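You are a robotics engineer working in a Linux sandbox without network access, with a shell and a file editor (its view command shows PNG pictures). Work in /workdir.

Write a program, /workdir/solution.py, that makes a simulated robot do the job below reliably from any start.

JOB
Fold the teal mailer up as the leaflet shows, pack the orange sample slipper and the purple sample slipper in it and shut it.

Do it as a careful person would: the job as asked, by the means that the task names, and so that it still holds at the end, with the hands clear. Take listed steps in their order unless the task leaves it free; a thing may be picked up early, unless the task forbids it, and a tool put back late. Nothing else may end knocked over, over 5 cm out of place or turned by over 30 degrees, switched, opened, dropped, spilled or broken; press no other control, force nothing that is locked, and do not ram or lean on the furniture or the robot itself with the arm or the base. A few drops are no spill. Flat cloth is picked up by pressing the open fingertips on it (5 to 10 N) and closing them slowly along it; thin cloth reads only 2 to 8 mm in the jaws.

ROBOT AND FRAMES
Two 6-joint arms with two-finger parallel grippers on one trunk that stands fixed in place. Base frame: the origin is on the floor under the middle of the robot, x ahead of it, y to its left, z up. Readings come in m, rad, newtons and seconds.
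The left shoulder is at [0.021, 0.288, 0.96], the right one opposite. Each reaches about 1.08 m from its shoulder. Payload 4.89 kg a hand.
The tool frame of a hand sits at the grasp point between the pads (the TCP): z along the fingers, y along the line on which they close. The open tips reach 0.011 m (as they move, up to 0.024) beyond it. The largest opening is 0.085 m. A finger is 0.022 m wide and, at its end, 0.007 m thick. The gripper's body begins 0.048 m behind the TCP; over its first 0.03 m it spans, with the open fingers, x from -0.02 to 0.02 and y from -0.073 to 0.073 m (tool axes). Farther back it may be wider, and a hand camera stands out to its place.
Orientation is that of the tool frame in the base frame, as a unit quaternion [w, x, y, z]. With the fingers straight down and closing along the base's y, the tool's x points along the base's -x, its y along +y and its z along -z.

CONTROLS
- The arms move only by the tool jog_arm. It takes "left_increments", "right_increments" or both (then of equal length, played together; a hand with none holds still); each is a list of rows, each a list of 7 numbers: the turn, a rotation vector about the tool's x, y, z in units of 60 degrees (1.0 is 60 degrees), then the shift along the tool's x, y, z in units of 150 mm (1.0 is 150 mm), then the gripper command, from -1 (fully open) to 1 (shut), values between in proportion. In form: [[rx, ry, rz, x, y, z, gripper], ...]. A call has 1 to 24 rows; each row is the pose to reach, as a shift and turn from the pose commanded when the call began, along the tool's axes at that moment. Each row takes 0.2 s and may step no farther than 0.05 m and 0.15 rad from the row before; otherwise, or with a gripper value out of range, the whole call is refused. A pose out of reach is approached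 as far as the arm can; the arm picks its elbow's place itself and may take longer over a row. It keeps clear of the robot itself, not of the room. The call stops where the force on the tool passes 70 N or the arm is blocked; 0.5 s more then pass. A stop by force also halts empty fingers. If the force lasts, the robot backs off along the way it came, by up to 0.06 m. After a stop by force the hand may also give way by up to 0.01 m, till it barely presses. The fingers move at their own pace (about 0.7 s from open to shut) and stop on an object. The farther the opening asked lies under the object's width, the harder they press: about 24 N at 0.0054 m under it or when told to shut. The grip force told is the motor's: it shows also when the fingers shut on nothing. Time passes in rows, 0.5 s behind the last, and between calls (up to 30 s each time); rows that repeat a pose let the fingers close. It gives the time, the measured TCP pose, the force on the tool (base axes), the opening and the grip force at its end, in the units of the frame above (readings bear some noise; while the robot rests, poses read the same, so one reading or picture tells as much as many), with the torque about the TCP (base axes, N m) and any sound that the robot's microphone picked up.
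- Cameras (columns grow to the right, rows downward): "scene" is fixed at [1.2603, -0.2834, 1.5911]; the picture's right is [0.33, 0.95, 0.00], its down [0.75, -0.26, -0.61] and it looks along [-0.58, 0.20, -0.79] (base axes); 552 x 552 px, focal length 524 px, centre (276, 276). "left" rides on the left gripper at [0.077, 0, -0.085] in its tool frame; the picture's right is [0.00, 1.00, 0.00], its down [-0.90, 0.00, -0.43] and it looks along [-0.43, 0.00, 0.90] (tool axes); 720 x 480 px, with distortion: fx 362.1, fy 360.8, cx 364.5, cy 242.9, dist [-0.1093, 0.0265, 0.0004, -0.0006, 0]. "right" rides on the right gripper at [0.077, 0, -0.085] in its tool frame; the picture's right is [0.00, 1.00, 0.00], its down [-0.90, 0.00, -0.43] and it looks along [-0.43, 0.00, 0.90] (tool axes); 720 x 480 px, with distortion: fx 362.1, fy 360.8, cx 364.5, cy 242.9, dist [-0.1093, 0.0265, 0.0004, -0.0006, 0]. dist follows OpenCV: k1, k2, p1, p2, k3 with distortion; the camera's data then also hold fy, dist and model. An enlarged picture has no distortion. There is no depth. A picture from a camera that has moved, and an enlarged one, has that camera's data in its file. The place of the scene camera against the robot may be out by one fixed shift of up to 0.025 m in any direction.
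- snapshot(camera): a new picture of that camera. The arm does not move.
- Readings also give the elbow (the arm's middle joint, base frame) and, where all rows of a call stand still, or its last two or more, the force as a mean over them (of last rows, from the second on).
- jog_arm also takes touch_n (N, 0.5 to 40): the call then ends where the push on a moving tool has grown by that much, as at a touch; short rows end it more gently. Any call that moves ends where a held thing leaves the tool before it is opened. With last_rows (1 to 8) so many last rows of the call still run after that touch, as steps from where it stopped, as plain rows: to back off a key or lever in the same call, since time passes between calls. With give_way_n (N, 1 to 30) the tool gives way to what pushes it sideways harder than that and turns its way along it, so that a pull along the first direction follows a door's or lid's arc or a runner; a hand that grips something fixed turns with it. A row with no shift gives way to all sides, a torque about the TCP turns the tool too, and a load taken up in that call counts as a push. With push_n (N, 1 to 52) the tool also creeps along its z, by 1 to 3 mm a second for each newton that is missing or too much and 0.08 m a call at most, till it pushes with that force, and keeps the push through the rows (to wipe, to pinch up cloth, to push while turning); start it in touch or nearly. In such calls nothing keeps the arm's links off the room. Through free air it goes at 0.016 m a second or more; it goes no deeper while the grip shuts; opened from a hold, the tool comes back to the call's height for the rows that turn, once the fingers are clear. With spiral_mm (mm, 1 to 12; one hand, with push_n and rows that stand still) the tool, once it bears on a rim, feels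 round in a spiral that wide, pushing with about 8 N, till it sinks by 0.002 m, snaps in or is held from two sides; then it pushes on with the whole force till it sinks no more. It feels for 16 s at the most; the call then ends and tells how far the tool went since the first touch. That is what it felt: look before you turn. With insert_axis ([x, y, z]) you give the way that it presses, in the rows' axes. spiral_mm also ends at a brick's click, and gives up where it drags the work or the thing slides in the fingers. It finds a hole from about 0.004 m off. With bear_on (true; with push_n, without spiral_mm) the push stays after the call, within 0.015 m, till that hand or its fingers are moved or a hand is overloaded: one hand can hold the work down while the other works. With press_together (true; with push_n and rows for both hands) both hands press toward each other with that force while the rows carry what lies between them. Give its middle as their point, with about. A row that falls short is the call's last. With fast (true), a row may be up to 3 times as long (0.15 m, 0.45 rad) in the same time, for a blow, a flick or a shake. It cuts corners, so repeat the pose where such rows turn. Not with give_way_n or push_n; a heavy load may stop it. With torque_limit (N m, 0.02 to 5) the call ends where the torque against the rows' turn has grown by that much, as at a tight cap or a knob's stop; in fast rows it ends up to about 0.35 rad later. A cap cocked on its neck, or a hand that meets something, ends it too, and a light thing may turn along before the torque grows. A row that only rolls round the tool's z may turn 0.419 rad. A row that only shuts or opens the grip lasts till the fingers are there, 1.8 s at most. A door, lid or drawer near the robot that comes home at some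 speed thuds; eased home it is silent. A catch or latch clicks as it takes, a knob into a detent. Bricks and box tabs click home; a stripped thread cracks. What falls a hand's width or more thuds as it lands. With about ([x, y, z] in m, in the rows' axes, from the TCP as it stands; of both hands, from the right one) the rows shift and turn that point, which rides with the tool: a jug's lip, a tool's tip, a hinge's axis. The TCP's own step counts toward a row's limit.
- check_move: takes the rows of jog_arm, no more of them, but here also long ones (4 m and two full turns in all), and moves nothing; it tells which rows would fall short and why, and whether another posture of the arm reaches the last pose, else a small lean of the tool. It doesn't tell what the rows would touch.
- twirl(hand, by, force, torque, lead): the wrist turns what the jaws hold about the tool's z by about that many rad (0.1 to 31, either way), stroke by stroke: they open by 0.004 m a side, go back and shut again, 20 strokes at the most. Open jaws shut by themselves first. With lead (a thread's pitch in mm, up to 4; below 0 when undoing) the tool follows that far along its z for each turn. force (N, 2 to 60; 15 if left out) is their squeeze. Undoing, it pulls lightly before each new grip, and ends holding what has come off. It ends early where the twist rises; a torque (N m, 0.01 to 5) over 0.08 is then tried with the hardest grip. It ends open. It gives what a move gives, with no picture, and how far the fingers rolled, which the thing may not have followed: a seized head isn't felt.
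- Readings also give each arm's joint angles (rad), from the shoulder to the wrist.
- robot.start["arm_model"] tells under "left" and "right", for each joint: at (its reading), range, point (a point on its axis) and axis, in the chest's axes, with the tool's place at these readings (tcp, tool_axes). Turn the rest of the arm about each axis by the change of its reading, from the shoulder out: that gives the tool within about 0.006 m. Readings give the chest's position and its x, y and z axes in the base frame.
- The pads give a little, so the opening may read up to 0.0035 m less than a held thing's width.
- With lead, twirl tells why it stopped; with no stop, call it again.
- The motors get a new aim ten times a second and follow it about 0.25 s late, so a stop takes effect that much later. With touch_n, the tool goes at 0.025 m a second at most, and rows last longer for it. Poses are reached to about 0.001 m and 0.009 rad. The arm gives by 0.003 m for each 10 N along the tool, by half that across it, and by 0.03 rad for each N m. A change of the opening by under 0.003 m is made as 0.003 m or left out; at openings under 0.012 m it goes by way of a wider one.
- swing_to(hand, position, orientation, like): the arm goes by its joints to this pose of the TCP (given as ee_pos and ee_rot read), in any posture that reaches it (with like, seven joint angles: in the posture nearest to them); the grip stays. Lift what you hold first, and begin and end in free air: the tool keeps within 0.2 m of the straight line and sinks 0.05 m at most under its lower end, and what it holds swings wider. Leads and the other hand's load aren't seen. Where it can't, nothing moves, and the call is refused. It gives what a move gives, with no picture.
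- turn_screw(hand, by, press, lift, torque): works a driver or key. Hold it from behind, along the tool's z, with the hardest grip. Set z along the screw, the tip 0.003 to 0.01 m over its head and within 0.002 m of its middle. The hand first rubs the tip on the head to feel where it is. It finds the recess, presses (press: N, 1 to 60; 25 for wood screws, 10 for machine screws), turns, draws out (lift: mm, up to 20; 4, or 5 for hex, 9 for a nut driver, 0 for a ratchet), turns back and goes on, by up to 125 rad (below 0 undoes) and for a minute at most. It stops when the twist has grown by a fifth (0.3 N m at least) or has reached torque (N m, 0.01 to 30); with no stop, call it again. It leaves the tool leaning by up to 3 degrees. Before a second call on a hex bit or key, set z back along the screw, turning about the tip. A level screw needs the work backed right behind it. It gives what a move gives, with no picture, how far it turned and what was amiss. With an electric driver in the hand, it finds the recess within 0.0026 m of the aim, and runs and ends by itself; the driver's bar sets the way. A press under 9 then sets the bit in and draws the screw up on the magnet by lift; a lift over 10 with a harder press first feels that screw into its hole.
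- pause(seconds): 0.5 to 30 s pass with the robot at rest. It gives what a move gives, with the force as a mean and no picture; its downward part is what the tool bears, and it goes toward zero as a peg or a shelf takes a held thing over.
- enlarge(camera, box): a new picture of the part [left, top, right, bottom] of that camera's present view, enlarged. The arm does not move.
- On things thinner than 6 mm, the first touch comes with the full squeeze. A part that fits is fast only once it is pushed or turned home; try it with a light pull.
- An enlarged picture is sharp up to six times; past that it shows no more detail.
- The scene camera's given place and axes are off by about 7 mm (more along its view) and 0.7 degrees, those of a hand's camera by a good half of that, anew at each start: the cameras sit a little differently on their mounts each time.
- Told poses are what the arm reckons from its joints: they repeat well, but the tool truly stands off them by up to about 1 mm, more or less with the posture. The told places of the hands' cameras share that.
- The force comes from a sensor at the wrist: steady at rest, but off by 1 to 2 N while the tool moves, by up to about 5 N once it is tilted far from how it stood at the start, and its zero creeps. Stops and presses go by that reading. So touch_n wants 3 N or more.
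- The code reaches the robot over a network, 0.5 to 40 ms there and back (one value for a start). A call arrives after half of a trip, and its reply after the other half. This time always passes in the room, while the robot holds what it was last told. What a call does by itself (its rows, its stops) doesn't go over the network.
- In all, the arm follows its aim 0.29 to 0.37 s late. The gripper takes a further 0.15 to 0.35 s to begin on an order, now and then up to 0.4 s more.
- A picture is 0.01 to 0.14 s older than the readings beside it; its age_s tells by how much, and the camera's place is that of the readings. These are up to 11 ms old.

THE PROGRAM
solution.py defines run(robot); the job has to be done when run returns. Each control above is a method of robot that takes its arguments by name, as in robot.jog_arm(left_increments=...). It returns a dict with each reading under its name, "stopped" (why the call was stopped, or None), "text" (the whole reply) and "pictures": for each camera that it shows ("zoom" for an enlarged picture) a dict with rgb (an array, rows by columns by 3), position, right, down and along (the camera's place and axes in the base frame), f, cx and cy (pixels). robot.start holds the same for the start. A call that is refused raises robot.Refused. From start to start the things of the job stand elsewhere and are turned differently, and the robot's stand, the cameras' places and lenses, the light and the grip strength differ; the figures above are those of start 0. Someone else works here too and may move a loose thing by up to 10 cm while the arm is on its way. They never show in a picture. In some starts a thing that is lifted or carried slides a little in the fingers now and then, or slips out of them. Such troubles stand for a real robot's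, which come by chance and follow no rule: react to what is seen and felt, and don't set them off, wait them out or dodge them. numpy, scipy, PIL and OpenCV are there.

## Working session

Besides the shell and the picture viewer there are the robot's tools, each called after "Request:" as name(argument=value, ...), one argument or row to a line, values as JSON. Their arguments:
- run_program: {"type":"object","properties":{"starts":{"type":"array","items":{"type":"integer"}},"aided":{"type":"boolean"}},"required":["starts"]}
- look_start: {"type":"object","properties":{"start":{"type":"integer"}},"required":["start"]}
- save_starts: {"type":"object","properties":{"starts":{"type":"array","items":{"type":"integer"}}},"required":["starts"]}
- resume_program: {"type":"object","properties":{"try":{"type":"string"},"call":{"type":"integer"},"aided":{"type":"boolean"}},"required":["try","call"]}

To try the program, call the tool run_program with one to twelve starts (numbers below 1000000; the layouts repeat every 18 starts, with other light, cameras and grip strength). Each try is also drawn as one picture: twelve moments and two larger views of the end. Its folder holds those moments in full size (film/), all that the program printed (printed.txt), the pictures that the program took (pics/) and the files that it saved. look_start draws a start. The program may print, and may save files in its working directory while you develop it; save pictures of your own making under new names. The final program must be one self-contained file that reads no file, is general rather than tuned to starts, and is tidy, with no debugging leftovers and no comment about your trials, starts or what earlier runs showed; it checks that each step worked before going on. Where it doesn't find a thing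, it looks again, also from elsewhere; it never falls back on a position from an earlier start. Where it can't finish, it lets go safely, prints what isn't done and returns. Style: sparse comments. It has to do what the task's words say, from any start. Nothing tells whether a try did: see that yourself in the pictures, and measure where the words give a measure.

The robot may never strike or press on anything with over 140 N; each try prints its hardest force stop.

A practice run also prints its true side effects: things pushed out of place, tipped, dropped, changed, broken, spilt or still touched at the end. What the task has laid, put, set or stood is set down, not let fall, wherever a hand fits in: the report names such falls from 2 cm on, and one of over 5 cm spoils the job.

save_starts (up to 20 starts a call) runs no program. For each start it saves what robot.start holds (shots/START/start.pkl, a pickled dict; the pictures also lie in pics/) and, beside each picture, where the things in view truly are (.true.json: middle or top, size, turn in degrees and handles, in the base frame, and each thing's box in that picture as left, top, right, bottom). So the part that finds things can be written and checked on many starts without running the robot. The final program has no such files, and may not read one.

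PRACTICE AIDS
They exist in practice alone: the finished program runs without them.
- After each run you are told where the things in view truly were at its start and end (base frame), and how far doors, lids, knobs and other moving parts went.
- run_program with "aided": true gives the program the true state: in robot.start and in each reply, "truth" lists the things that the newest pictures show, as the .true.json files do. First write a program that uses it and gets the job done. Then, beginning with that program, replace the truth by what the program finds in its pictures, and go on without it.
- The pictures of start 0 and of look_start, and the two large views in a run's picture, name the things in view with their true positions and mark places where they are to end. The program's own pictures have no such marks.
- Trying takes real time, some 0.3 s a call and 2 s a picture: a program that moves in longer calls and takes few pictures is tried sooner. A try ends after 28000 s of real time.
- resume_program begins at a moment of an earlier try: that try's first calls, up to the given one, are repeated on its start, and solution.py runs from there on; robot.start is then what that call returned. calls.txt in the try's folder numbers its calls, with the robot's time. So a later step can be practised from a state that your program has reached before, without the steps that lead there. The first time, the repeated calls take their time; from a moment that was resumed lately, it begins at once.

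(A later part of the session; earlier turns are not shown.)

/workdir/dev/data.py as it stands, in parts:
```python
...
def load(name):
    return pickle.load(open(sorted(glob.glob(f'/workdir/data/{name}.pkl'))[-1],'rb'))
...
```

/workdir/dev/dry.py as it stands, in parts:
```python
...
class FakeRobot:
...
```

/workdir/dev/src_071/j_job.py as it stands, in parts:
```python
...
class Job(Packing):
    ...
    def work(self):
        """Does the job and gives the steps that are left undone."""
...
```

Request:
run_program(
  starts=[142,143,144,145,146,147,148,149,150,151],
)

```text
start 142: the program ran to its end; ended at 777 s after 427 calls; force stops 0; side effects: none; picture: runs/074_start142/film.png
truly, at the start (base frame, m): teal mailer middle [0.693, -0.048, 0.741], turned 56.0 degrees; orange sample slipper middle [0.363, 0.027, 0.761], turned -125.0 degrees; teal mailer inside top [0.69, -0.046, 0.743], turned 56.0 degrees; purple sample slipper middle [0.947, -0.03, 0.761], turned -10.0 degrees; teal mailer right lid wing middle [0.592, 0.158, 0.741], turned to 0.0 degrees (shut 90.0, open 0.0); teal mailer right back ear middle [0.684, 0.113, 0.741], turned to 0.0 degrees (shut 90.0, open 0.0); mailer leaflet middle [0.765, 0.386, 0.873], turned -3.0 degrees; teal mailer lid middle [0.529, 0.063, 0.741], turned to -0.0 degrees (shut 90.0, open 0.0); teal mailer left front ear middle [0.703, -0.21, 0.741], turned to -0.0 degrees (shut 90.0, open 0.0); teal mailer tuck flap middle [0.451, 0.117, 0.741], turned to 0.0 degrees (shut 90.0, open 0.0); teal mailer back wall middle [0.61, 0.008, 0.741], turned to -0.0 degrees (shut 90.0, open 0.0); teal mailer left inner wall middle [0.578, -0.218, 0.741], turned to 0.0 degrees (shut 90.0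, open 0.0); teal mailer left wall top middle [0.598, -0.188, 0.741], turned to 0.0 degrees (shut 90.0, open 0.0); teal mailer right wall top middle [0.789, 0.092, 0.741], turned to 0.0 degrees (shut 90.0, open 0.0); teal mailer right outer wall middle [0.768, 0.062, 0.741], turned to 0.0 degrees (shut 90.0, open 0.0); teal mailer right inner wall middle [0.808, 0.121, 0.741], turned to 0.0 degrees (shut 90.0, open 0.0)
truly, at the end (base frame, m): teal mailer middle [0.478, -0.081, 0.741], turned -100.0 degrees; teal mailer right wall top middle [0.461, -0.177, 0.807], turned to 87.5 degrees (shut 90.0, open 0.0); teal mailer left wall top middle [0.495, 0.015, 0.807], turned to 86.8 degrees (shut 90.0, open 0.0); teal mailer right lid wing middle [0.463, -0.168, 0.78], turned to 91.1 degrees (shut 90.0, open 0.0); teal mailer left lid wing middle [0.494, 0.007, 0.78], turned to 90.4 degrees (shut 90.0, open 0.0); teal mailer right outer wall middle [0.461, -0.18, 0.774], turned to 89.6 degrees (shut 90.0, open 0.0); teal mailer right inner wall middle [0.462, -0.173, 0.775], turned to 91.9 degrees (shut 90.0, open 0.0); teal mailer left outer wall middle [0.496, 0.019, 0.774], turned to 89.6 degrees (shut 90.0, open 0.0); teal mailer left inner wall middle [0.495, 0.012, 0.775], turned to 92.5 degrees (shut 90.0, open 0.0); teal mailer lid middle [0.479, -0.081, 0.804], turned to 91.1 degrees (shut 90.0, open 0.0); teal mailer right back ear middle [0.497, -0.183, 0.772], turned to 89.6 degrees (shut 90.0, open 0.0); teal mailer front wall middle [0.412, -0.069, 0.774], turned to 89.3 degrees (shut 90.0, open 0.0); teal mailer tuck flap middle [0.415, -0.07, 0.773], turned to 88.5 degrees (shut 90.0, open 0.0); teal mailer back wall middle [0.544, -0.092, 0.774],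 turned to 91.0 degrees (shut 90.0, open 0.0)
truly, parts that move: teal mailer right lid wing turns from 90 (shut) to 0 (open) degrees: 0 at the start, 0 to 172 on the way, 91.1 at the end; teal mailer right back ear turns from 90 (shut) to 0 (open) degrees: 0 at the start, -73.5 to 165.9 on the way, 89.6 at the end; teal mailer lid turns from 90 (shut) to 0 (open) degrees: -0 at the start, -12.2 to 91.1 on the way, 91.1 at the end; teal mailer left front ear turns from 90 (shut) to 0 (open) degrees: -0 at the start, -78.9 to 168 on the way, 89.6 at the end; teal mailer tuck flap turns from 90 (shut) to 0 (open) degrees: 0 at the start, 0 to 108.7 on the way, 88.5 at the end; teal mailer back wall turns from 90 (shut) to 0 (open) degrees: -0 at the start, -0 to 162 on the way, 91 at the end; teal mailer left inner wall turns from 90 (shut) to 0 (open) degrees: 0 at the start, 0 to 105.2 on the way, 92.5 at the end; teal mailer left wall top turns from 90 (shut) to 0 (open) degrees: 0 at the start, 0 to 99.5 on the way, 86.8 at the end
The mailer is folded, packed and shut.

start 143: the program ran to its end; ended at 797 s after 463 calls; force stops 0; side effects: none; picture: runs/074_start143/film.png
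truly, at the start (base frame, m): teal mailer middle [0.802, -0.006, 0.741], turned 41.0 degrees; orange sample slipper middle [0.399, -0.01, 0.761], turned -145.0 degrees; teal mailer inside top [0.799, -0.003, 0.743], turned 41.0 degrees; purple sample slipper middle [1.039, -0.03, 0.761], turned -7.0 degrees; teal mailer tuck flap middle [0.61, 0.216, 0.741], turned to -0.0 degrees (shut 90.0, open 0.0); teal mailer lid middle [0.672, 0.144, 0.741], turned to 0.0 degrees (shut 90.0, open 0.0); teal mailer left lid wing middle [0.585, 0.071, 0.741], turned to 0.0 degrees (shut 90.0, open 0.0); teal mailer left inner wall middle [0.647, -0.14, 0.741], turned to 0.0 degrees (shut 90.0, open 0.0); teal mailer right lid wing middle [0.757, 0.22, 0.741], turned to 0.0 degrees (shut 90.0, open 0.0); teal mailer left wall top middle [0.673, -0.117, 0.741], turned to 0.0 degrees (shut 90.0, open 0.0); teal mailer back wall middle [0.736, 0.07, 0.741], turned to -0.0 degrees (shut 90.0, open 0.0); teal mailer left front ear middle [0.769, -0.164, 0.741], turned to -0.0 degrees (shut 90.0, open 0.0); teal mailer left outer wall middle [0.701, -0.093, 0.741], turned to 0.0 degrees (shut 90.0, open 0.0); teal mailer left back ear middle [0.64, -0.015, 0.741], turned to 0.0 degrees (shut 90.0, open 0.0); mailer leaflet middle [0.719, 0.472, 0.873], turned 1.0 degrees; teal mailer right back ear middle [0.834, 0.152, 0.741], turned to 0.0 degrees (shut 90.0, open 0.0)
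truly, at the end (base frame, m): teal mailer middle [0.472, 0.009, 0.741], turned -88.0 degrees; teal mailer left wall top middle [0.468, 0.107, 0.807], turned to 85.3 degrees (shut 90.0, open 0.0); teal mailer right wall top middle [0.475, -0.089, 0.807], turned to 86.9 degrees (shut 90.0, open 0.0); teal mailer left lid wing middle [0.468, 0.098, 0.78], turned to 90.8 degrees (shut 90.0, open 0.0); teal mailer right lid wing middle [0.475, -0.081, 0.78], turned to 89.1 degrees (shut 90.0, open 0.0); teal mailer left outer wall middle [0.468, 0.11, 0.774], turned to 89.6 degrees (shut 90.0, open 0.0); teal mailer left inner wall middle [0.468, 0.103, 0.775], turned to 94.0 degrees (shut 90.0, open 0.0); teal mailer right outer wall middle [0.475, -0.092, 0.774], turned to 89.6 degrees (shut 90.0, open 0.0); teal mailer right inner wall middle [0.475, -0.085, 0.775], turned to 92.5 degrees (shut 90.0, open 0.0); teal mailer lid middle [0.472, 0.009, 0.804], turned to 91.1 degrees (shut 90.0, open 0.0); teal mailer right back ear middle [0.512, -0.087, 0.772], turned to 89.6 degrees (shut 90.0, open 0.0); teal mailer front wall middle [0.404, 0.007, 0.774], turned to 89.3 degrees (shut 90.0, open 0.0); teal mailer tuck flap middle [0.407, 0.007, 0.773], turned to 88.6 degrees (shut 90.0, open 0.0); teal mailer back wall middle [0.539, 0.012, 0.774], turned to 91.0 degrees (shut 90.0, open 0.0)
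truly, parts that move: teal mailer tuck flap turns from 90 (shut) to 0 (open) degrees: -0 at the start, -0 to 108.3 on the way, 88.6 at the end; teal mailer lid turns from 90 (shut) to 0 (open) degrees: 0 at the start, -9.3 to 91.1 on the way, 91.1 at the end; teal mailer left lid wing turns from 90 (shut) to 0 (open) degrees: 0 at the start, 0 to 171.9 on the way, 90.8 at the end; teal mailer left inner wall turns from 90 (shut) to 0 (open) degrees: 0 at the start, 0 to 110.4 on the way, 94 at the end; teal mailer right lid wing turns from 90 (shut) to 0 (open) degrees: 0 at the start, 0 to 167.8 on the way, 89.1 at the end; teal mailer left wall top turns from 90 (shut) to 0 (open) degrees: 0 at the start, 0 to 99.5 on the way, 85.3 at the end; teal mailer back wall turns from 90 (shut) to 0 (open) degrees: -0 at the start, -0 to 160.3 on the way, 91 at the end; teal mailer left front ear turns from 90 (shut) to 0 (open) degrees: -0 at the start, -78.9 to 169.4 on the way, 89.6 at the end
The mailer is folded, packed and shut.

start 144: the program ran to its end; ended at 794 s after 440 calls; force stops 0; side effects: none; picture: runs/074_start144/film.png
truly, at the start (base frame, m): teal mailer middle [0.65, -0.099, 0.741], turned -15.0 degrees; orange sample slipper middle [0.401, 0.082, 0.761], turned -14.0 degrees; teal mailer inside top [0.651, -0.096, 0.743], turned -15.0 degrees; purple sample slipper middle [1.005, -0.209, 0.761], turned -27.0 degrees; teal mailer left lid wing middle [0.592, 0.123, 0.741], turned to 0.0 degrees (shut 90.0, open 0.0); teal mailer lid middle [0.701, 0.092, 0.741], turned to -0.0 degrees (shut 90.0, open 0.0); teal mailer tuck flap middle [0.726, 0.184, 0.741], turned to -0.0 degrees (shut 90.0, open 0.0); teal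 mailer left back ear middle [0.552, 0.029, 0.741], turned to 0.0 degrees (shut 90.0, open 0.0); teal mailer back wall middle [0.676, -0.003, 0.741], turned to -0.0 degrees (shut 90.0, open 0.0); mailer leaflet middle [0.7, 0.367, 0.873], turned -6.0 degrees; teal mailer front wall middle [0.624, -0.196, 0.741], turned to 0.0 degrees (shut 90.0, open 0.0); teal mailer right lid wing middle [0.812, 0.064, 0.741], turned to 0.0 degrees (shut 90.0, open 0.0); teal mailer left front ear middle [0.501, -0.162, 0.741], turned to -0.0 degrees (shut 90.0, open 0.0); teal mailer left outer wall middle [0.521, -0.065, 0.741], turned to 0.0 degrees (shut 90.0, open 0.0); teal mailer left wall top middle [0.486, -0.056, 0.741], turned to 0.0 degrees (shut 90.0, open 0.0); teal mailer right back ear middle [0.799, -0.037, 0.741], turned to 0.0 degrees (shut 90.0, open 0.0)
truly, at the end (base frame, m): teal mailer middle [0.444, -0.087, 0.741], turned -99.0 degrees; teal mailer right wall top middle [0.429, -0.183, 0.807], turned to 88.4 degrees (shut 90.0, open 0.0); teal mailer left wall top middle [0.46, 0.01, 0.807], turned to 86.2 degrees (shut 90.0, open 0.0); teal mailer right lid wing middle [0.43, -0.175, 0.78], turned to 90.9 degrees (shut 90.0, open 0.0); teal mailer left lid wing middle [0.458, 0.001, 0.78], turned to 91.1 degrees (shut 90.0, open 0.0); teal mailer right outer wall middle [0.428, -0.187, 0.774], turned to 89.6 degrees (shut 90.0, open 0.0); teal mailer right inner wall middle [0.429, -0.18, 0.775], turned to 90.9 degrees (shut 90.0, open 0.0); teal mailer left outer wall middle [0.46, 0.013, 0.774], turned to 89.6 degrees (shut 90.0, open 0.0); teal mailer left inner wall middle [0.459, 0.006, 0.775], turned to 93.2 degrees (shut 90.0, open 0.0); teal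 mailer lid middle [0.445, -0.087, 0.804], turned to 91.0 degrees (shut 90.0, open 0.0); teal mailer front wall middle [0.377, -0.076, 0.774], turned to 89.3 degrees (shut 90.0, open 0.0); teal mailer tuck flap middle [0.38, -0.077, 0.773], turned to 88.6 degrees (shut 90.0, open 0.0); teal mailer back wall middle [0.51, -0.098, 0.774], turned to 91.0 degrees (shut 90.0, open 0.0)
truly, parts that move: teal mailer left lid wing turns from 90 (shut) to 0 (open) degrees: 0 at the start, 0 to 172 on the way, 91.1 at the end; teal mailer lid turns from 90 (shut) to 0 (open) degrees: -0 at the start, -12.6 to 91 on the way, 91 at the end; teal mailer tuck flap turns from 90 (shut) to 0 (open) degrees: -0 at the start, -0 to 108.7 on the way, 88.6 at the end; teal mailer left back ear turns from 90 (shut) to 0 (open) degrees: 0 at the start, -74.5 to 166.3 on the way, 89.6 at the end; teal mailer back wall turns from 90 (shut) to 0 (open) degrees: -0 at the start, -0 to 162.3 on the way, 91 at the end; teal mailer front wall turns from 90 (shut) to 0 (open) degrees: 0 at the start, 0 to 162.1 on the way, 89.3 at the end; teal mailer right lid wing turns from 90 (shut) to 0 (open) degrees: 0 at the start, 0 to 172 on the way, 90.9 at the end; teal mailer left front ear turns from 90 (shut) to 0 (open) degrees: -0 at the start, -78.9 to 169.4 on the way, 89.6 at the end
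The mailer is folded, packed and shut.

start 145: the program ran to its end; ended at 108 s after 51 calls; force stops 0; side effects: none; picture: runs/074_start145/film.png
truly, at the start (base frame, m): teal mailer middle [0.662, -0.501, 0.741], turned -53.0 degrees; orange sample slipper middle [0.421, -0.221, 0.761], turned 97.0 degrees; teal mailer inside top [0.666, -0.498, 0.743], turned -53.0 degrees; purple sample slipper middle [0.932, -0.678, 0.761], turned 154.0 degrees; teal mailer left front ear middle [0.506, -0.459, 0.741], turned to -0.0 degrees (shut 90.0, open 0.0); teal mailer front wall middle [0.583, -0.561, 0.741], turned to 0.0 degrees (shut 90.0, open 0.0); teal mailer left outer wall middle [0.582, -0.394, 0.741], turned to 0.0 degrees (shut 90.0, open 0.0); mailer leaflet middle [0.909, -0.122, 0.873], turned -47.0 degrees; teal mailer left wall top middle [0.56, -0.366, 0.741], turned to 0.0 degrees (shut 90.0, open 0.0); teal mailer right front ear middle [0.661, -0.662, 0.741], turned to -0.0 degrees (shut 90.0, open 0.0); teal mailer left inner wall middle [0.539, -0.338, 0.741], turned to 0.0 degrees (shut 90.0, open 0.0); teal mailer left lid wing middle [0.753, -0.289, 0.741], turned to 0.0 degrees (shut 90.0, open 0.0); teal mailer left back ear middle [0.664, -0.339, 0.741], turned to 0.0 degrees (shut 90.0, open 0.0)
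truly, at the end (base frame, m): teal mailer middle [0.662, -0.501, 0.741], turned -53.0 degrees; orange sample slipper middle [0.707, 0.063, 0.761], turned -48.0 degrees; teal mailer inside top [0.666, -0.498, 0.743], turned -53.0 degrees; purple sample slipper middle [0.932, -0.678, 0.761], turned 154.0 degrees; mailer leaflet middle [0.909, -0.122, 0.873], turned -47.0 degrees; teal mailer left back ear middle [0.664, -0.339, 0.742], turned to 0.0 degrees (shut 90.0, open 0.0); teal mailer left wall top middle [0.56, -0.366, 0.742], turned to -0.0 degrees (shut 90.0, open 0.0); teal mailer left inner wall middle [0.539, -0.338, 0.742], turned to -0.0 degrees (shut 90.0, open 0.0); teal mailer left outer wall middle [0.582, -0.394, 0.742], turned to 0.0 degrees (shut 90.0, open 0.0); teal mailer left lid wing middle [0.753, -0.289, 0.741], turned to 0.0 degrees (shut 90.0, open 0.0); teal mailer back wall middle [0.742, -0.44, 0.741], turned to -0.0 degrees (shut 90.0, open 0.0); teal mailer left front ear middle [0.506, -0.459, 0.742], turned to 0.0 degrees (shut 90.0, open 0.0); teal mailer lid middle [0.82, -0.38, 0.741], turned to 0.0 degrees (shut 90.0, open 0.0)
truly, parts that move: teal mailer left front ear turns from 90 (shut) to 0 (open) degrees: -0 at the start, -0 to -0 on the way, 0 at the end; teal mailer front wall turns from 90 (shut) to 0 (open) degrees: 0 at the start, 0 to 0 on the way, -0 at the end; teal mailer left outer wall turns from 90 (shut) to 0 (open) degrees: 0 at the start, 0 to 0 on the way, 0 at the end; teal mailer left wall top turns from 90 (shut) to 0 (open) degrees: 0 at the start, 0 to 0 on the way, -0 at the end; teal mailer right front ear turns from 90 (shut) to 0 (open) degrees: -0 at the start, -0 to -0 on the way, 0 at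 the end; teal mailer left inner wall turns from 90 (shut) to 0 (open) degrees: 0 at the start, 0 to 0 on the way, -0 at the end; teal mailer left lid wing turns from 90 (shut) to 0 (open) degrees: 0 at the start, 0 to 0 on the way, 0 at the end; teal mailer left back ear turns from 90 (shut) to 0 (open) degrees: 0 at the start, 0 to 0 on the way, 0 at the end
looking: no free way for the right hand
looking: no free way for the right hand
looking: no free way for the right hand
Not done: folding the front wall, turning the mailer, folding the back wall, folding the left ears, folding the right ears, standing the walls upright, folding the left side, folding the right side, packing the slippers, folding the left wing, folding the right wing, shutting the lid

start 146: the program ran to its end; ended at 769 s after 445 calls; force stops 0; side effects: none; picture: runs/074_start146/film.png
truly, at the start (base frame, m): teal mailer middle [0.733, 0.081, 0.741], turned 28.0 degrees; orange sample slipper middle [0.35, 0.03, 0.761], turned 21.0 degrees; teal mailer inside top [0.731, 0.084, 0.743], turned 28.0 degrees; purple sample slipper middle [1.052, 0.111, 0.761], turned 29.0 degrees; teal mailer left inner wall middle [0.553, -0.016, 0.741], turned to 0.0 degrees (shut 90.0, open 0.0); teal mailer left front ear middle [0.667, -0.067, 0.741], turned to -0.0 degrees (shut 90.0, open 0.0); teal mailer left wall top middle [0.584, 0.001, 0.741], turned to 0.0 degrees (shut 90.0, open 0.0); teal mailer left outer wall middle [0.615, 0.018, 0.741], turned to 0.0 degrees (shut 90.0, open 0.0); teal mailer tuck flap middle [0.595, 0.339, 0.741], turned to -0.0 degrees (shut 90.0, open 0.0); mailer leaflet middle [0.745, 0.487, 0.873], turned -5.0 degrees; teal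 mailer lid middle [0.64, 0.256, 0.741], turned to -0.0 degrees (shut 90.0, open 0.0); teal mailer left lid wing middle [0.539, 0.203, 0.741], turned to 0.0 degrees (shut 90.0, open 0.0); teal mailer left back ear middle [0.574, 0.108, 0.741], turned to 0.0 degrees (shut 90.0, open 0.0); teal mailer right lid wing middle [0.74, 0.311, 0.741], turned to 0.0 degrees (shut 90.0, open 0.0); teal mailer front wall middle [0.78, -0.007, 0.741], turned to 0.0 degrees (shut 90.0, open 0.0); teal mailer back wall middle [0.686, 0.169, 0.741], turned to -0.0 degrees (shut 90.0, open 0.0)
truly, at the end (base frame, m): teal mailer middle [0.494, 0.003, 0.741], turned -89.0 degrees; teal mailer left wall top middle [0.493, 0.101, 0.807], turned to 85.9 degrees (shut 90.0, open 0.0); teal mailer right wall top middle [0.496, -0.095, 0.807], turned to 86.7 degrees (shut 90.0, open 0.0); teal mailer left lid wing middle [0.493, 0.092, 0.78], turned to 90.9 degrees (shut 90.0, open 0.0); teal mailer right lid wing middle [0.496, -0.086, 0.78], turned to 90.8 degrees (shut 90.0, open 0.0); teal mailer left outer wall middle [0.493, 0.104, 0.774], turned to 89.6 degrees (shut 90.0, open 0.0); teal mailer right outer wall middle [0.496, -0.098, 0.774], turned to 89.6 degrees (shut 90.0, open 0.0); teal mailer left inner wall middle [0.493, 0.097, 0.775], turned to 93.4 degrees (shut 90.0, open 0.0); teal mailer right inner wall middle [0.496, -0.091, 0.775], turned to 92.6 degrees (shut 90.0, open 0.0); teal mailer lid middle [0.495, 0.003, 0.804], turned to 91.1 degrees (shut 90.0, open 0.0); teal mailer right back ear middle [0.533, -0.094, 0.772], turned to 89.6 degrees (shut 90.0, open 0.0); teal mailer front wall middle [0.427, 0.002, 0.774], turned to 89.3 degrees (shut 90.0, open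 0.0); teal mailer tuck flap middle [0.43, 0.002, 0.773], turned to 88.5 degrees (shut 90.0, open 0.0); teal mailer back wall middle [0.561, 0.004, 0.774], turned to 90.9 degrees (shut 90.0, open 0.0)
truly, parts that move: teal mailer left inner wall turns from 90 (shut) to 0 (open) degrees: 0 at the start, 0 to 110.1 on the way, 93.4 at the end; teal mailer left front ear turns from 90 (shut) to 0 (open) degrees: -0 at the start, -78.9 to 169.7 on the way, 89.6 at the end; teal mailer left wall top turns from 90 (shut) to 0 (open) degrees: 0 at the start, 0 to 99.1 on the way, 85.9 at the end; teal mailer left outer wall turns from 90 (shut) to 0 (open) degrees: 0 at the start, -0.1 to 90.4 on the way, 89.6 at the end; teal mailer tuck flap turns from 90 (shut) to 0 (open) degrees: -0 at the start, -0 to 109.5 on the way, 88.5 at the end; teal mailer lid turns from 90 (shut) to 0 (open) degrees: -0 at the start, -10.6 to 91.1 on the way, 91.1 at the end; teal mailer left lid wing turns from 90 (shut) to 0 (open) degrees: 0 at the start, 0 to 172 on the way, 90.9 at the end; teal mailer left back ear turns from 90 (shut) to 0 (open) degrees: 0 at the start, -68.6 to 167.1 on the way, 89.6 at the end
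The mailer is folded, packed and shut.

start 147: the program ran to its end; ended at 805 s after 457 calls; force stops 0; side effects: none; picture: runs/074_start147/film.png
truly, at the start (base frame, m): teal mailer middle [0.785, 0.005, 0.741], turned 67.0 degrees; orange sample slipper middle [0.351, -0.039, 0.761], turned -25.0 degrees; teal mailer inside top [0.782, 0.006, 0.743], turned 67.0 degrees; purple sample slipper middle [1.021, 0.041, 0.761], turned -147.0 degrees; teal mailer right lid wing middle [0.644, 0.187, 0.741], turned to 0.0 degrees (shut 90.0, open 0.0); mailer leaflet middle [0.714, 0.454, 0.873], turned 2.0 degrees; teal mailer left inner wall middle [0.707, -0.184, 0.741], turned to -0.0 degrees (shut 90.0, open 0.0); teal mailer left wall top middle [0.72, -0.152, 0.741], turned to -0.0 degrees (shut 90.0, open 0.0); teal mailer right back ear middle [0.743, 0.161, 0.741], turned to 0.0 degrees (shut 90.0, open 0.0); teal mailer left outer wall middle [0.734, -0.119, 0.741], turned to -0.0 degrees (shut 90.0, open 0.0); teal mailer lid middle [0.602, 0.081, 0.741], turned to 0.0 degrees (shut 90.0, open 0.0); teal mailer tuck flap middle [0.514, 0.117, 0.741], turned to -0.0 degrees (shut 90.0, open 0.0); teal mailer left front ear middle [0.827, -0.151, 0.741], turned to -0.0 degrees (shut 90.0, open 0.0); teal mailer left back ear middle [0.645, -0.075, 0.741], turned to 0.0 degrees (shut 90.0, open 0.0); teal mailer back wall middle [0.693, 0.043, 0.741], turned to -0.0 degrees (shut 90.0, open 0.0); teal mailer right wall top middle [0.85, 0.161, 0.741], turned to 0.0 degrees (shut 90.0, open 0.0)
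truly, at the end (base frame, m): teal mailer middle [0.502, -0.034, 0.741], turned -99.0 degrees; teal mailer right wall top middle [0.487, -0.131, 0.807], turned to 85.8 degrees (shut 90.0, open 0.0); teal mailer left wall top middle [0.517, 0.063, 0.807], turned to 85.7 degrees (shut 90.0, open 0.0); teal mailer right lid wing middle [0.488, -0.122, 0.78], turned to 90.5 degrees (shut 90.0, open 0.0); teal mailer right outer wall middle [0.487, -0.134, 0.774], turned to 89.6 degrees (shut 90.0, open 0.0); teal mailer left lid wing middle [0.516, 0.054, 0.78], turned to 91.2 degrees (shut 90.0, open 0.0); teal mailer right inner wall middle [0.488, -0.127, 0.775], turned to 93.6 degrees (shut 90.0, open 0.0); teal mailer lid middle [0.503, -0.034, 0.804], turned to 91.1 degrees (shut 90.0, open 0.0); teal mailer left outer wall middle [0.518, 0.066, 0.774], turned to 89.6 degrees (shut 90.0, open 0.0); teal mailer left inner wall middle [0.517, 0.059, 0.775], turned to 93.6 degrees (shut 90.0, open 0.0); teal mailer right back ear middle [0.523, -0.136, 0.772], turned to 89.6 degrees (shut 90.0, open 0.0); teal mailer front wall middle [0.435, -0.024, 0.774], turned to 89.3 degrees (shut 90.0, open 0.0); teal mailer tuck flap middle [0.438, -0.024, 0.773], turned to 88.6 degrees (shut 90.0, open 0.0); teal mailer back wall middle [0.568, -0.044, 0.774], turned to 91.0 degrees (shut 90.0, open 0.0)
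truly, parts that move: teal mailer right lid wing turns from 90 (shut) to 0 (open) degrees: 0 at the start, 0 to 172 on the way, 90.5 at the end; teal mailer left inner wall turns from 90 (shut) to 0 (open) degrees: -0 at the start, -0 to 110.6 on the way, 93.6 at the end; teal mailer left wall top turns from 90 (shut) to 0 (open) degrees: -0 at the start, -0 to 98.8 on the way, 85.7 at the end; teal mailer right back ear turns from 90 (shut) to 0 (open) degrees: 0 at the start, -73.3 to 164.3 on the way, 89.6 at the end; teal mailer left outer wall turns from 90 (shut) to 0 (open) degrees: -0 at the start, -0.1 to 90.4 on the way, 89.6 at the end; teal mailer lid turns from 90 (shut) to 0 (open) degrees: 0 at the start, -12.1 to 91.1 on the way, 91.1 at the end; teal mailer tuck flap turns from 90 (shut) to 0 (open) degrees: -0 at the start, -0 to 108.9 on the way, 88.6 at the end; teal mailer left front ear turns from 90 (shut) to 0 (open) degrees: -0 at the start, -78.9 to 169.1 on the way, 89.6 at the end
The mailer is folded, packed and shut.

start 148: the program ran to its end; ended at 744 s after 430 calls; force stops 0; side effects: none; picture: runs/074_start148/film.png
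truly, at the start (base frame, m): teal mailer middle [0.698, 0.018, 0.741], turned -5.0 degrees; orange sample slipper middle [0.366, -0.021, 0.761], turned -50.0 degrees; teal mailer inside top [0.698, 0.022, 0.743], turned -5.0 degrees; purple sample slipper middle [0.955, 0.184, 0.761], turned -9.0 degrees; mailer leaflet middle [0.656, 0.509, 0.873], turned 12.0 degrees; teal mailer front wall middle [0.69, -0.082, 0.741], turned to 0.0 degrees (shut 90.0, open 0.0); teal mailer tuck flap middle [0.721, 0.31, 0.741], turned to -0.0 degrees (shut 90.0, open 0.0); teal mailer left front ear middle [0.562, -0.071, 0.741], turned to -0.0 degrees (shut 90.0, open 0.0); teal mailer left lid wing middle [0.6, 0.226, 0.741], turned to 0.0 degrees (shut 90.0, open 0.0); teal mailer right front ear middle [0.817, -0.091, 0.741], turned to -0.0 degrees (shut 90.0, open 0.0); teal mailer lid middle [0.713, 0.215, 0.741], turned to -0.0 degrees (shut 90.0, open 0.0); teal mailer left back ear middle [0.578, 0.126, 0.741], turned to 0.0 degrees (shut 90.0, open 0.0); teal mailer left outer wall middle [0.565, 0.028, 0.741], turned to 0.0 degrees (shut 90.0, open 0.0); teal mailer right lid wing middle [0.827, 0.208, 0.741], turned to 0.0 degrees (shut 90.0, open 0.0); teal mailer back wall middle [0.706, 0.117, 0.741], turned to -0.0 degrees (shut 90.0, open 0.0); teal mailer right outer wall middle [0.831, 0.007, 0.741], turned to 0.0 degrees (shut 90.0, open 0.0)
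truly, at the end (base frame, m): teal mailer right wall top middle [0.491, -0.088, 0.807], turned to 86.9 degrees (shut 90.0, open 0.0); teal mailer left wall top middle [0.493, 0.107, 0.807], turned to 84.5 degrees (shut 90.0, open 0.0); teal mailer left front ear middle [0.455, 0.107, 0.773], turned to 89.6 degrees (shut 90.0, open 0.0); teal mailer right lid wing middle [0.491, -0.08, 0.78], turned to 90.7 degrees (shut 90.0, open 0.0); teal mailer left lid wing middle [0.493, 0.099, 0.78], turned to 89.1 degrees (shut 90.0, open 0.0); teal mailer right outer wall middle [0.491, -0.092, 0.774], turned to 89.6 degrees (shut 90.0, open 0.0); teal mailer right inner wall middle [0.491, -0.085, 0.775], turned to 92.5 degrees (shut 90.0, open 0.0); teal mailer left outer wall middle [0.493, 0.11, 0.774], turned to 89.6 degrees (shut 90.0, open 0.0); teal mailer left inner wall middle [0.493, 0.103, 0.775], turned to 94.8 degrees (shut 90.0, open 0.0); teal mailer lid middle [0.493, 0.009, 0.804], turned to 91.1 degrees (shut 90.0, open 0.0); teal mailer front wall middle [0.424, 0.01, 0.774], turned to 89.3 degrees (shut 90.0, open 0.0); teal mailer tuck flap middle [0.427, 0.01, 0.773], turned to 88.5 degrees (shut 90.0, open 0.0); teal mailer back wall middle [0.559, 0.009, 0.774], turned to 90.9 degrees (shut 90.0, open 0.0)
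truly, parts that move: teal mailer front wall turns from 90 (shut) to 0 (open) degrees: 0 at the start, 0 to 162.3 on the way, 89.3 at the end; teal mailer tuck flap turns from 90 (shut) to 0 (open) degrees: -0 at the start, -0 to 107.1 on the way, 88.5 at the end; teal mailer left front ear turns from 90 (shut) to 0 (open) degrees: -0 at the start, -78.9 to 168.5 on the way, 89.6 at the end; teal mailer left lid wing turns from 90 (shut) to 0 (open) degrees: 0 at the start, 0 to 169.4 on the way, 89.1 at the end; teal mailer right front ear turns from 90 (shut) to 0 (open) degrees: -0 at the start, -78.9 to 171.3 on the way, 89.6 at the end; teal mailer lid turns from 90 (shut) to 0 (open) degrees: -0 at the start, -10.7 to 91.2 on the way, 91.1 at the end; teal mailer left back ear turns from 90 (shut) to 0 (open) degrees: 0 at the start, -69.5 to 166.2 on the way, 89.6 at the end; teal mailer left outer wall turns from 90 (shut) to 0 (open) degrees: 0 at the start, 0 to 90.4 on the way, 89.6 at the end
The mailer is folded, packed and shut.

start 149: the program ran to its end; ended at 782 s after 459 calls; force stops 0; side effects: none; picture: runs/074_start149/film.png
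truly, at the start (base frame, m): teal mailer middle [0.745, 0.02, 0.741], turned -24.0 degrees; orange sample slipper middle [0.413, 0.004, 0.761], turned -38.0 degrees; teal mailer inside top [0.747, 0.023, 0.743], turned -24.0 degrees; purple sample slipper middle [1.035, 0.071, 0.761], turned -174.0 degrees; teal mailer left inner wall middle [0.557, 0.102, 0.741], turned to 0.0 degrees (shut 90.0, open 0.0); teal mailer left wall top middle [0.59, 0.088, 0.741], turned to 0.0 degrees (shut 90.0, open 0.0); teal mailer left back ear middle [0.667, 0.161, 0.741], turned to 0.0 degrees (shut 90.0, open 0.0); teal mailer left outer wall middle [0.623, 0.073, 0.741], turned to 0.0 degrees (shut 90.0, open 0.0); teal mailer left lid wing middle [0.721, 0.249, 0.741], turned to 0.0 degrees (shut 90.0, open 0.0); teal mailer left front ear middle [0.588, -0.02, 0.741], turned to -0.0 degrees (shut 90.0, open 0.0); teal mailer right front ear middle [0.823, -0.122, 0.741], turned to -0.0 degrees (shut 90.0, open 0.0); teal mailer front wall middle [0.705, -0.072, 0.741], turned to 0.0 degrees (shut 90.0, open 0.0); teal mailer back wall middle [0.785, 0.112, 0.741], turned to -0.0 degrees (shut 90.0, open 0.0); teal mailer lid middle [0.824, 0.202, 0.741], turned to -0.0 degrees (shut 90.0, open 0.0); teal mailer right outer wall middle [0.867, -0.034, 0.741], turned to 0.0 degrees (shut 90.0, open 0.0); teal mailer right wall top middle [0.9, -0.048, 0.741], turned to 0.0 degrees (shut 90.0, open 0.0)
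truly, at the end (base frame, m): teal mailer middle [0.507, -0.001, 0.741], turned -90.0 degrees; teal mailer left wall top middle [0.506, 0.097, 0.807], turned to 85.0 degrees (shut 90.0, open 0.0); teal mailer right wall top middle [0.507, -0.099, 0.807], turned to 85.1 degrees (shut 90.0, open 0.0); teal mailer left lid wing middle [0.506, 0.088, 0.78], turned to 91.1 degrees (shut 90.0, open 0.0); teal mailer right lid wing middle [0.507, -0.09, 0.78], turned to 91.2 degrees (shut 90.0, open 0.0); teal mailer left outer wall middle [0.506, 0.1, 0.774], turned to 89.6 degrees (shut 90.0, open 0.0); teal mailer left inner wall middle [0.506, 0.093, 0.775], turned to 94.3 degrees (shut 90.0, open 0.0); teal mailer right outer wall middle [0.507, -0.102, 0.774], turned to 89.6 degrees (shut 90.0, open 0.0); teal mailer right inner wall middle [0.507, -0.095, 0.775], turned to 94.3 degrees (shut 90.0, open 0.0); teal mailer lid middle [0.507, -0.001, 0.804], turned to 91.1 degrees (shut 90.0, open 0.0); teal mailer front wall middle [0.439, -0.002, 0.774], turned to 89.3 degrees (shut 90.0, open 0.0); teal mailer tuck flap middle [0.442, -0.001, 0.773], turned to 88.5 degrees (shut 90.0, open 0.0); teal mailer back wall middle [0.574, -0.001, 0.774], turned to 90.9 degrees (shut 90.0, open 0.0)
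truly, parts that move: teal mailer left inner wall turns from 90 (shut) to 0 (open) degrees: 0 at the start, 0 to 110.2 on the way, 94.3 at the end; teal mailer left wall top turns from 90 (shut) to 0 (open) degrees: 0 at the start, 0 to 98.7 on the way, 85 at the end; teal mailer left back ear turns from 90 (shut) to 0 (open) degrees: 0 at the start, -65.4 to 164.8 on the way, 89.6 at the end; teal mailer left outer wall turns from 90 (shut) to 0 (open) degrees: 0 at the start, -0.1 to 90.4 on the way, 89.6 at the end; teal mailer left lid wing turns from 90 (shut) to 0 (open) degrees: 0 at the start, 0 to 172 on the way, 91.1 at the end; teal mailer left front ear turns from 90 (shut) to 0 (open) degrees: -0 at the start, -78.9 to 170 on the way, 89.6 at the end; teal mailer right front ear turns from 90 (shut) to 0 (open) degrees: -0 at the start, -78.9 to 169.7 on the way, 89.6 at the end; teal mailer front wall turns from 90 (shut) to 0 (open) degrees: 0 at the start, 0 to 162.2 on the way, 89.3 at the end
packing the slippers: the slipper has been moved
The mailer is folded, packed and shut.

start 150: the program ran to its end; ended at 896 s after 503 calls; force stops 0; side effects: none; picture: runs/074_start150/film.png
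truly, at the start (base frame, m): teal mailer middle [0.746, -0.161, 0.741], turned -43.0 degrees; orange sample slipper middle [0.459, 0.104, 0.761], turned -86.0 degrees; teal mailer inside top [0.749, -0.158, 0.743], turned -43.0 degrees; purple sample slipper middle [1.091, -0.156, 0.761], turned 99.0 degrees; teal mailer right front ear middle [0.773, -0.32, 0.741], turned to -0.0 degrees (shut 90.0, open 0.0); teal mailer front wall middle [0.679, -0.234, 0.741], turned to 0.0 degrees (shut 90.0, open 0.0); teal mailer left lid wing middle [0.798, 0.063, 0.741], turned to 0.0 degrees (shut 90.0, open 0.0); teal mailer left back ear middle [0.719, -0.002, 0.741], turned to 0.0 degrees (shut 90.0, open 0.0); teal mailer left inner wall middle [0.596, -0.022, 0.741], turned to 0.0 degrees (shut 90.0, open 0.0); teal mailer right outer wall middle [0.844, -0.251, 0.741], turned to 0.0 degrees (shut 90.0, open 0.0); teal mailer left front ear middle [0.585, -0.147, 0.741], turned to -0.0 degrees (shut 90.0, open 0.0); teal mailer left wall top middle [0.622, -0.046, 0.741], turned to 0.0 degrees (shut 90.0, open 0.0); teal mailer right wall top middle [0.871, -0.276, 0.741], turned to 0.0 degrees (shut 90.0, open 0.0); teal mailer left outer wall middle [0.648, -0.071, 0.741], turned to 0.0 degrees (shut 90.0, open 0.0); teal mailer right inner wall middle [0.897, -0.3, 0.741], turned to 0.0 degrees (shut 90.0, open 0.0); mailer leaflet middle [0.976, 0.239, 0.873], turned -38.0 degrees
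truly, at the end (base frame, m): teal mailer middle [0.523, 0.017, 0.741], turned -88.0 degrees; teal mailer left wall top middle [0.519, 0.115, 0.807], turned to 85.3 degrees (shut 90.0, open 0.0); teal mailer right wall top middle [0.527, -0.081, 0.807], turned to 86.0 degrees (shut 90.0, open 0.0); teal mailer left lid wing middle [0.519, 0.106, 0.78], turned to 90.7 degrees (shut 90.0, open 0.0); teal mailer right lid wing middle [0.526, -0.072, 0.78], turned to 90.1 degrees (shut 90.0, open 0.0); teal mailer left outer wall middle [0.519, 0.118, 0.774], turned to 89.6 degrees (shut 90.0, open 0.0); teal mailer left inner wall middle [0.519, 0.111, 0.775], turned to 94.1 degrees (shut 90.0, open 0.0); teal mailer right outer wall middle [0.527, -0.084, 0.774], turned to 89.6 degrees (shut 90.0, open 0.0); teal mailer right inner wall middle [0.527, -0.077, 0.775], turned to 93.3 degrees (shut 90.0, open 0.0); teal mailer lid middle [0.524, 0.017, 0.804], turned to 91.0 degrees (shut 90.0, open 0.0); teal mailer front wall middle [0.455, 0.014, 0.774], turned to 89.3 degrees (shut 90.0, open 0.0); teal mailer tuck flap middle [0.458, 0.014, 0.773], turned to 88.6 degrees (shut 90.0, open 0.0); teal mailer back wall middle [0.59, 0.02, 0.774], turned to 91.0 degrees (shut 90.0, open 0.0)
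truly, parts that move: teal mailer right front ear turns from 90 (shut) to 0 (open) degrees: -0 at the start, -78.8 to 167.7 on the way, 89.6 at the end; teal mailer front wall turns from 90 (shut) to 0 (open) degrees: 0 at the start, 0 to 162.1 on the way, 89.3 at the end; teal mailer left lid wing turns from 90 (shut) to 0 (open) degrees: 0 at the start, 0 to 172 on the way, 90.7 at the end; teal mailer left back ear turns from 90 (shut) to 0 (open) degrees: 0 at the start, -75.8 to 171.3 on the way, 89.6 at the end; teal mailer left inner wall turns from 90 (shut) to 0 (open) degrees: 0 at the start, 0 to 111 on the way, 94.1 at the end; teal mailer right outer wall turns from 90 (shut) to 0 (open) degrees: 0 at the start, 0 to 90.4 on the way, 89.6 at the end; teal mailer left front ear turns from 90 (shut) to 0 (open) degrees: -0 at the start, -78.9 to 165.6 on the way, 89.6 at the end; teal mailer left wall top turns from 90 (shut) to 0 (open) degrees: 0 at the start, 0 to 98.5 on the way, 85.3 at the end
The mailer is folded, packed and shut.

start 151: the program ran to its end; ended at 796 s after 476 calls; force stops 0; side effects: none; picture: runs/074_start151/film.png
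truly, at the start (base frame, m): teal mailer middle [0.805, 0.007, 0.741], turned 46.0 degrees; orange sample slipper middle [0.405, 0.052, 0.761], turned -176.0 degrees; teal mailer inside top [0.802, 0.01, 0.743], turned 46.0 degrees; purple sample slipper middle [1.013, -0.065, 0.761], turned -48.0 degrees; mailer leaflet middle [0.68, 0.409, 0.873], turned -8.0 degrees; teal mailer tuck flap middle [0.593, 0.21, 0.741], turned to -0.0 degrees (shut 90.0, open 0.0); teal mailer lid middle [0.662, 0.144, 0.741], turned to 0.0 degrees (shut 90.0, open 0.0); teal mailer right lid wing middle [0.739, 0.228, 0.741], turned to 0.0 degrees (shut 90.0, open 0.0); teal mailer left inner wall middle [0.664, -0.141, 0.741], turned to 0.0 degrees (shut 90.0, open 0.0); teal mailer left lid wing middle [0.582, 0.063, 0.741], turned to 0.0 degrees (shut 90.0, open 0.0); teal mailer left front ear middle [0.788, -0.153, 0.741], turned to -0.0 degrees (shut 90.0, open 0.0); teal mailer left wall top middle [0.688, -0.115, 0.741], turned to 0.0 degrees (shut 90.0, open 0.0); teal mailer left outer wall middle [0.713, -0.089, 0.741], turned to 0.0 degrees (shut 90.0, open 0.0); teal mailer back wall middle [0.733, 0.076, 0.741], turned to -0.0 degrees (shut 90.0, open 0.0); teal mailer right back ear middle [0.822, 0.168, 0.741], turned to 0.0 degrees (shut 90.0, open 0.0); teal mailer left back ear middle [0.646, -0.017, 0.741], turned to 0.0 degrees (shut 90.0, open 0.0)
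truly, at the end (base frame, m): teal mailer middle [0.49, -0.058, 0.741], turned -100.0 degrees; teal mailer right wall top middle [0.473, -0.155, 0.807], turned to 84.6 degrees (shut 90.0, open 0.0); teal mailer left wall top middle [0.506, 0.038, 0.807], turned to 84.6 degrees (shut 90.0, open 0.0); teal mailer right lid wing middle [0.474, -0.146, 0.78], turned to 90.7 degrees (shut 90.0, open 0.0); teal mailer left lid wing middle [0.505, 0.03, 0.78], turned to 90.3 degrees (shut 90.0, open 0.0); teal mailer right outer wall middle [0.472, -0.158, 0.774], turned to 89.6 degrees (shut 90.0, open 0.0); teal mailer right inner wall middle [0.473, -0.151, 0.775], turned to 94.7 degrees (shut 90.0, open 0.0); teal mailer left outer wall middle [0.507, 0.041, 0.774], turned to 89.6 degrees (shut 90.0, open 0.0); teal mailer left inner wall middle [0.506, 0.034, 0.775], turned to 94.8 degrees (shut 90.0, open 0.0); teal mailer lid middle [0.49, -0.059, 0.804], turned to 91.0 degrees (shut 90.0, open 0.0); teal mailer front wall middle [0.423, -0.047, 0.774], turned to 89.3 degrees (shut 90.0, open 0.0); teal mailer tuck flap middle [0.426, -0.047, 0.773], turned to 88.6 degrees (shut 90.0, open 0.0); teal mailer back wall middle [0.555, -0.07, 0.774], turned to 91.0 degrees (shut 90.0, open 0.0)
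truly, parts that move: teal mailer tuck flap turns from 90 (shut) to 0 (open) degrees: -0 at the start, -0 to 107.2 on the way, 88.6 at the end; teal mailer lid turns from 90 (shut) to 0 (open) degrees: 0 at the start, -7.7 to 91 on the way, 91 at the end; teal mailer right lid wing turns from 90 (shut) to 0 (open) degrees: 0 at the start, 0 to 172 on the way, 90.7 at the end; teal mailer left inner wall turns from 90 (shut) to 0 (open) degrees: 0 at the start, 0 to 109.6 on the way, 94.8 at the end; teal mailer left lid wing turns from 90 (shut) to 0 (open) degrees: 0 at the start, 0 to 172 on the way, 90.3 at the end; teal mailer left front ear turns from 90 (shut) to 0 (open) degrees: -0 at the start, -78.9 to 168.5 on the way, 89.6 at the end; teal mailer left wall top turns from 90 (shut) to 0 (open) degrees: 0 at the start, 0 to 99.3 on the way, 84.6 at the end; teal mailer left outer wall turns from 90 (shut) to 0 (open) degrees: 0 at the start, 0 to 90.4 on the way, 89.6 at the end
folding the front wall: the slipper has been moved
packing the slippers: a move was stopped (stopped in row 10 (left hand): the held thing left the tool; the commanded pose is now the measured one)
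The mailer is folded, packed and shut.
```

```bash
cd /workdir; tail -12 runs/074_start145/calls.txt | tr '\n' ';'; ls runs/074_start145/film; python3 - <<'E'
from PIL import Image
import glob
f=sorted(glob.glob('/workdir/runs/074_start145/film/*'))
ims=[Image.open(x).convert('RGB') for x in f[-4:]]
ims=[i.resize((int(i.size[0]*400/i.size[1]),400)) for i in ims]
W=Image.new('RGB',(sum(i.size[0] for i in ims),400)); x=0
for i in ims: W.paste(i,(x,0)); x+=i.size[0]
W.save('/workdir/pics/t.png')
E
```

```text
40 86.9 s jog_arm;41 90.2 s jog_arm;42 91.7 s jog_arm;43 93.8 s jog_arm;44 95.0 s jog_arm;45 96.3 s jog_arm;46 99.0 s jog_arm;47 100.3 s jog_arm;48 102.8 s jog_arm;49 104.1 s jog_arm;50 106.7 s jog_arm;51 107.9 s jog_arm;00_0s.png
01_4s.png
02_22s.png
03_32s.png
04_41s.png
05_62s.png
06_67s.png
07_80s.png
08_87s.png
09_94s.png
10_107s.png
11_108s.png
```

View /workdir/pics/t.png

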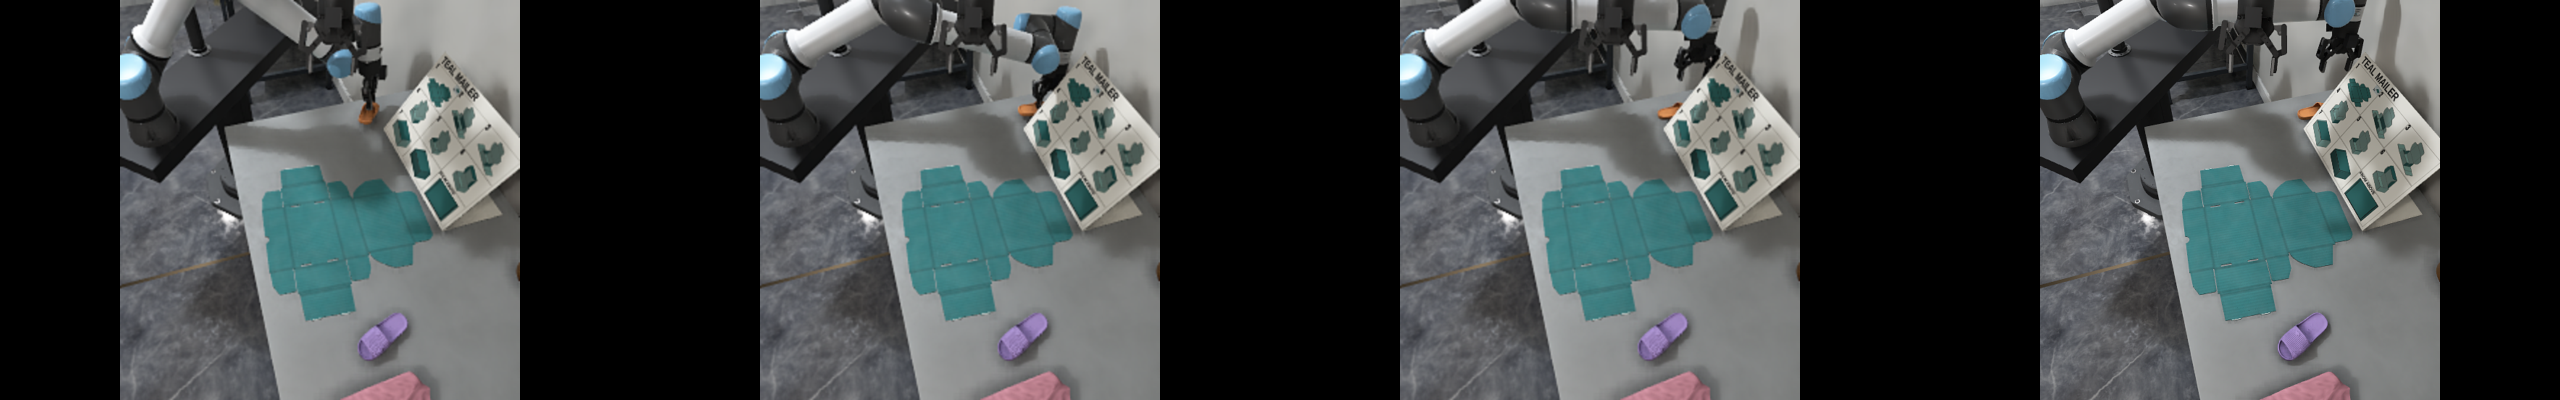

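```bash
cd /workdir/dev; cat > t22.py <<'E'
# t22.py LAYOUT FROM TO: jittered dry runs of the first three steps only
from t18 import *
class Short(Jit):
    def steps(s): return list(super().steps())[:3]
i=int(sys.argv[1]); n=0
for seed in range(int(sys.argv[2]),int(sys.argv[3])+1):
    R=FakeRobot(i); R.Refused=KeyError; b=Short(R); b.i=i; b.calls=b.t=b.pics=0; b.notes={}; b.moves=[]; b.rng=np.random.default_rng(seed*100+i)
    u=b.work(); n+=not u
    if u or 'TROUBLE' in b.moves or any('arms' in k for k in b.notes): print('FAIL' if u else 'ok',seed,i,u[:1] or '',*b.moves,b.notes or '',flush=True)
print('layout',i,'ok',n)
E
export OMP_NUM_THREADS=1 OPENBLAS_NUM_THREADS=1; (timeout 560 python3 t22.py 1 13 70 | uniq > /tmp/a1.txt &  timeout 560 python3 t22.py 1 71 128 | uniq > /tmp/a2.txt; wait); cat /tmp/a1.txt /tmp/a2.txt | cut -c1-200
```

```text
ok 36 1  or(31,13)>698,70^20 [box[ 41. -49.]] Cr>481,-201,-110 {'carry<carry r arms': -6, 'travel<withdraw l arms': -6}
layout 1 ok 58
folding the front wall: the right hand has no room at its goal
ok 95 1  or(31,8)>678,79^20 [box[-42.  34.]] TROUBLE Cr>472,-207,-110 {'travel<overfold r spare': -11, 'overfold<fold_front r spare': -11}
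layout 1 ok 58
```

```bash
cd /workdir; for f in $(ls runs/074_start145/pics/*_left.json | tail -4) $(ls runs/074_start145/pics/*_right.json | tail -4); do python3 -c "
import json,sys; d=json.load(open('$f')); print('$f'[-14:],{k:[round(x,3) for x in d[k]] for k in ('position','right','along')})"; done; sed -n '26,40p' runs/074_start145/calls.txt | tr '\n' ';'; cat dev/t17.py | head -20
```

```text
/021_left.json {'position': [0.324, 0.33, 1.177], 'right': [-0.001, 1.0, -0.0], 'along': [0.428, 0.0, -0.904]}
/026_left.json {'position': [0.324, 0.33, 1.177], 'right': [-0.001, 1.0, -0.001], 'along': [0.428, 0.0, -0.904]}
/036_left.json {'position': [0.579, -0.203, 1.161], 'right': [0.944, 0.329, 0.003], 'along': [0.265, -0.758, -0.596]}
/041_left.json {'position': [0.579, -0.203, 1.161], 'right': [0.944, 0.329, 0.003], 'along': [0.266, -0.758, -0.596]}
022_right.json {'position': [0.382, -0.534, 1.159], 'right': [-0.157, 0.988, 0.004], 'along': [0.794, 0.129, -0.594]}
027_right.json {'position': [0.757, -0.526, 0.862], 'right': [-0.796, -0.605, -0.001], 'along': [-0.262, 0.345, -0.901]}
037_right.json {'position': [0.38, -0.534, 1.158], 'right': [-0.154, 0.988, 0.004], 'along': [0.795, 0.127, -0.593]}
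042_right.json {'position': [0.386, -0.328, 0.892], 'right': [-0.985, -0.104, -0.138], 'along': [0.05, 0.59, -0.806]}
26 56.9 s jog_arm;27 61.9 s jog_arm;28 67.0 s jog_arm;29 67.0 s snapshot;30 67.1 s snapshot;31 67.2 s enlarge;32 75.0 s jog_arm;33 75.1 s snapshot;34 75.2 s snapshot;35 75.2 s enlarge;36 77.0 s jog_arm;37 78.1 s jog_arm;38 80.4 s jog_arm;39 81.5 s jog_arm;40 86.9 s jog_arm;from dry2 import *
import pickle,glob
def dry_at(run,start,k,cls=Dry):
    d=sorted(glob.glob(f'/workdir/data/{int(run):03d}_start{start}'))[-1]
    class R: pass
    R.start=pickle.load(open(d+'/start.pkl','rb')); R.Refused=KeyError
    b=cls(R); b.calls=b.t=b.pics=0; b.notes={}; b.moves=[]; D=pickle.load(open(f'{d}/{k}.pkl','rb'))
    b.world.__dict__.update(D['after']); b.aim=D['aim']; b.__dict__.update(D['job']); return b
if __name__=='__main__':
    b=dry_at(67,119,21); W=b.world; T=W.slippers['orange']; print(T[:3,3],yaw_of(T),W.support(T[:3,3]),apply(np.linalg.inv(W.box),T[:3,3]),is_level(T))
    grips,costs=slipper_grips(False,0)
    for h in HANDS:
        e=b.grip_ease(h,'orange',T,grips); print(h,(e>1).sum(),e.max(),grips[e.argmax()],((e>1)&(grips[:,6]==64)).sum())
    o=b.way_to_bring
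    def w(name,h,grip,start,goal,height):
        r=o(name,h,grip,start,goal,height); print(h,grip,yaw_of(goal).round(),height,r is not None)
        for T in (start,goal):
            for pl in b.ways_out(T,height,False):
                P=np.array([carried(B,grip) for B in pl]); al=dict(other=far_off(OTHER[h]),skip=(name,))
                print('   ',len(pl),'sup',W.support(np.array([B[:3,3] for B in pl])).min().round(),'spare',b.arms[h].solve(P)[0].min().round(),'clear',b.clearance(h,P,**al).round(),'slack',np.round(b.slack(h,P,10,**al)))
```

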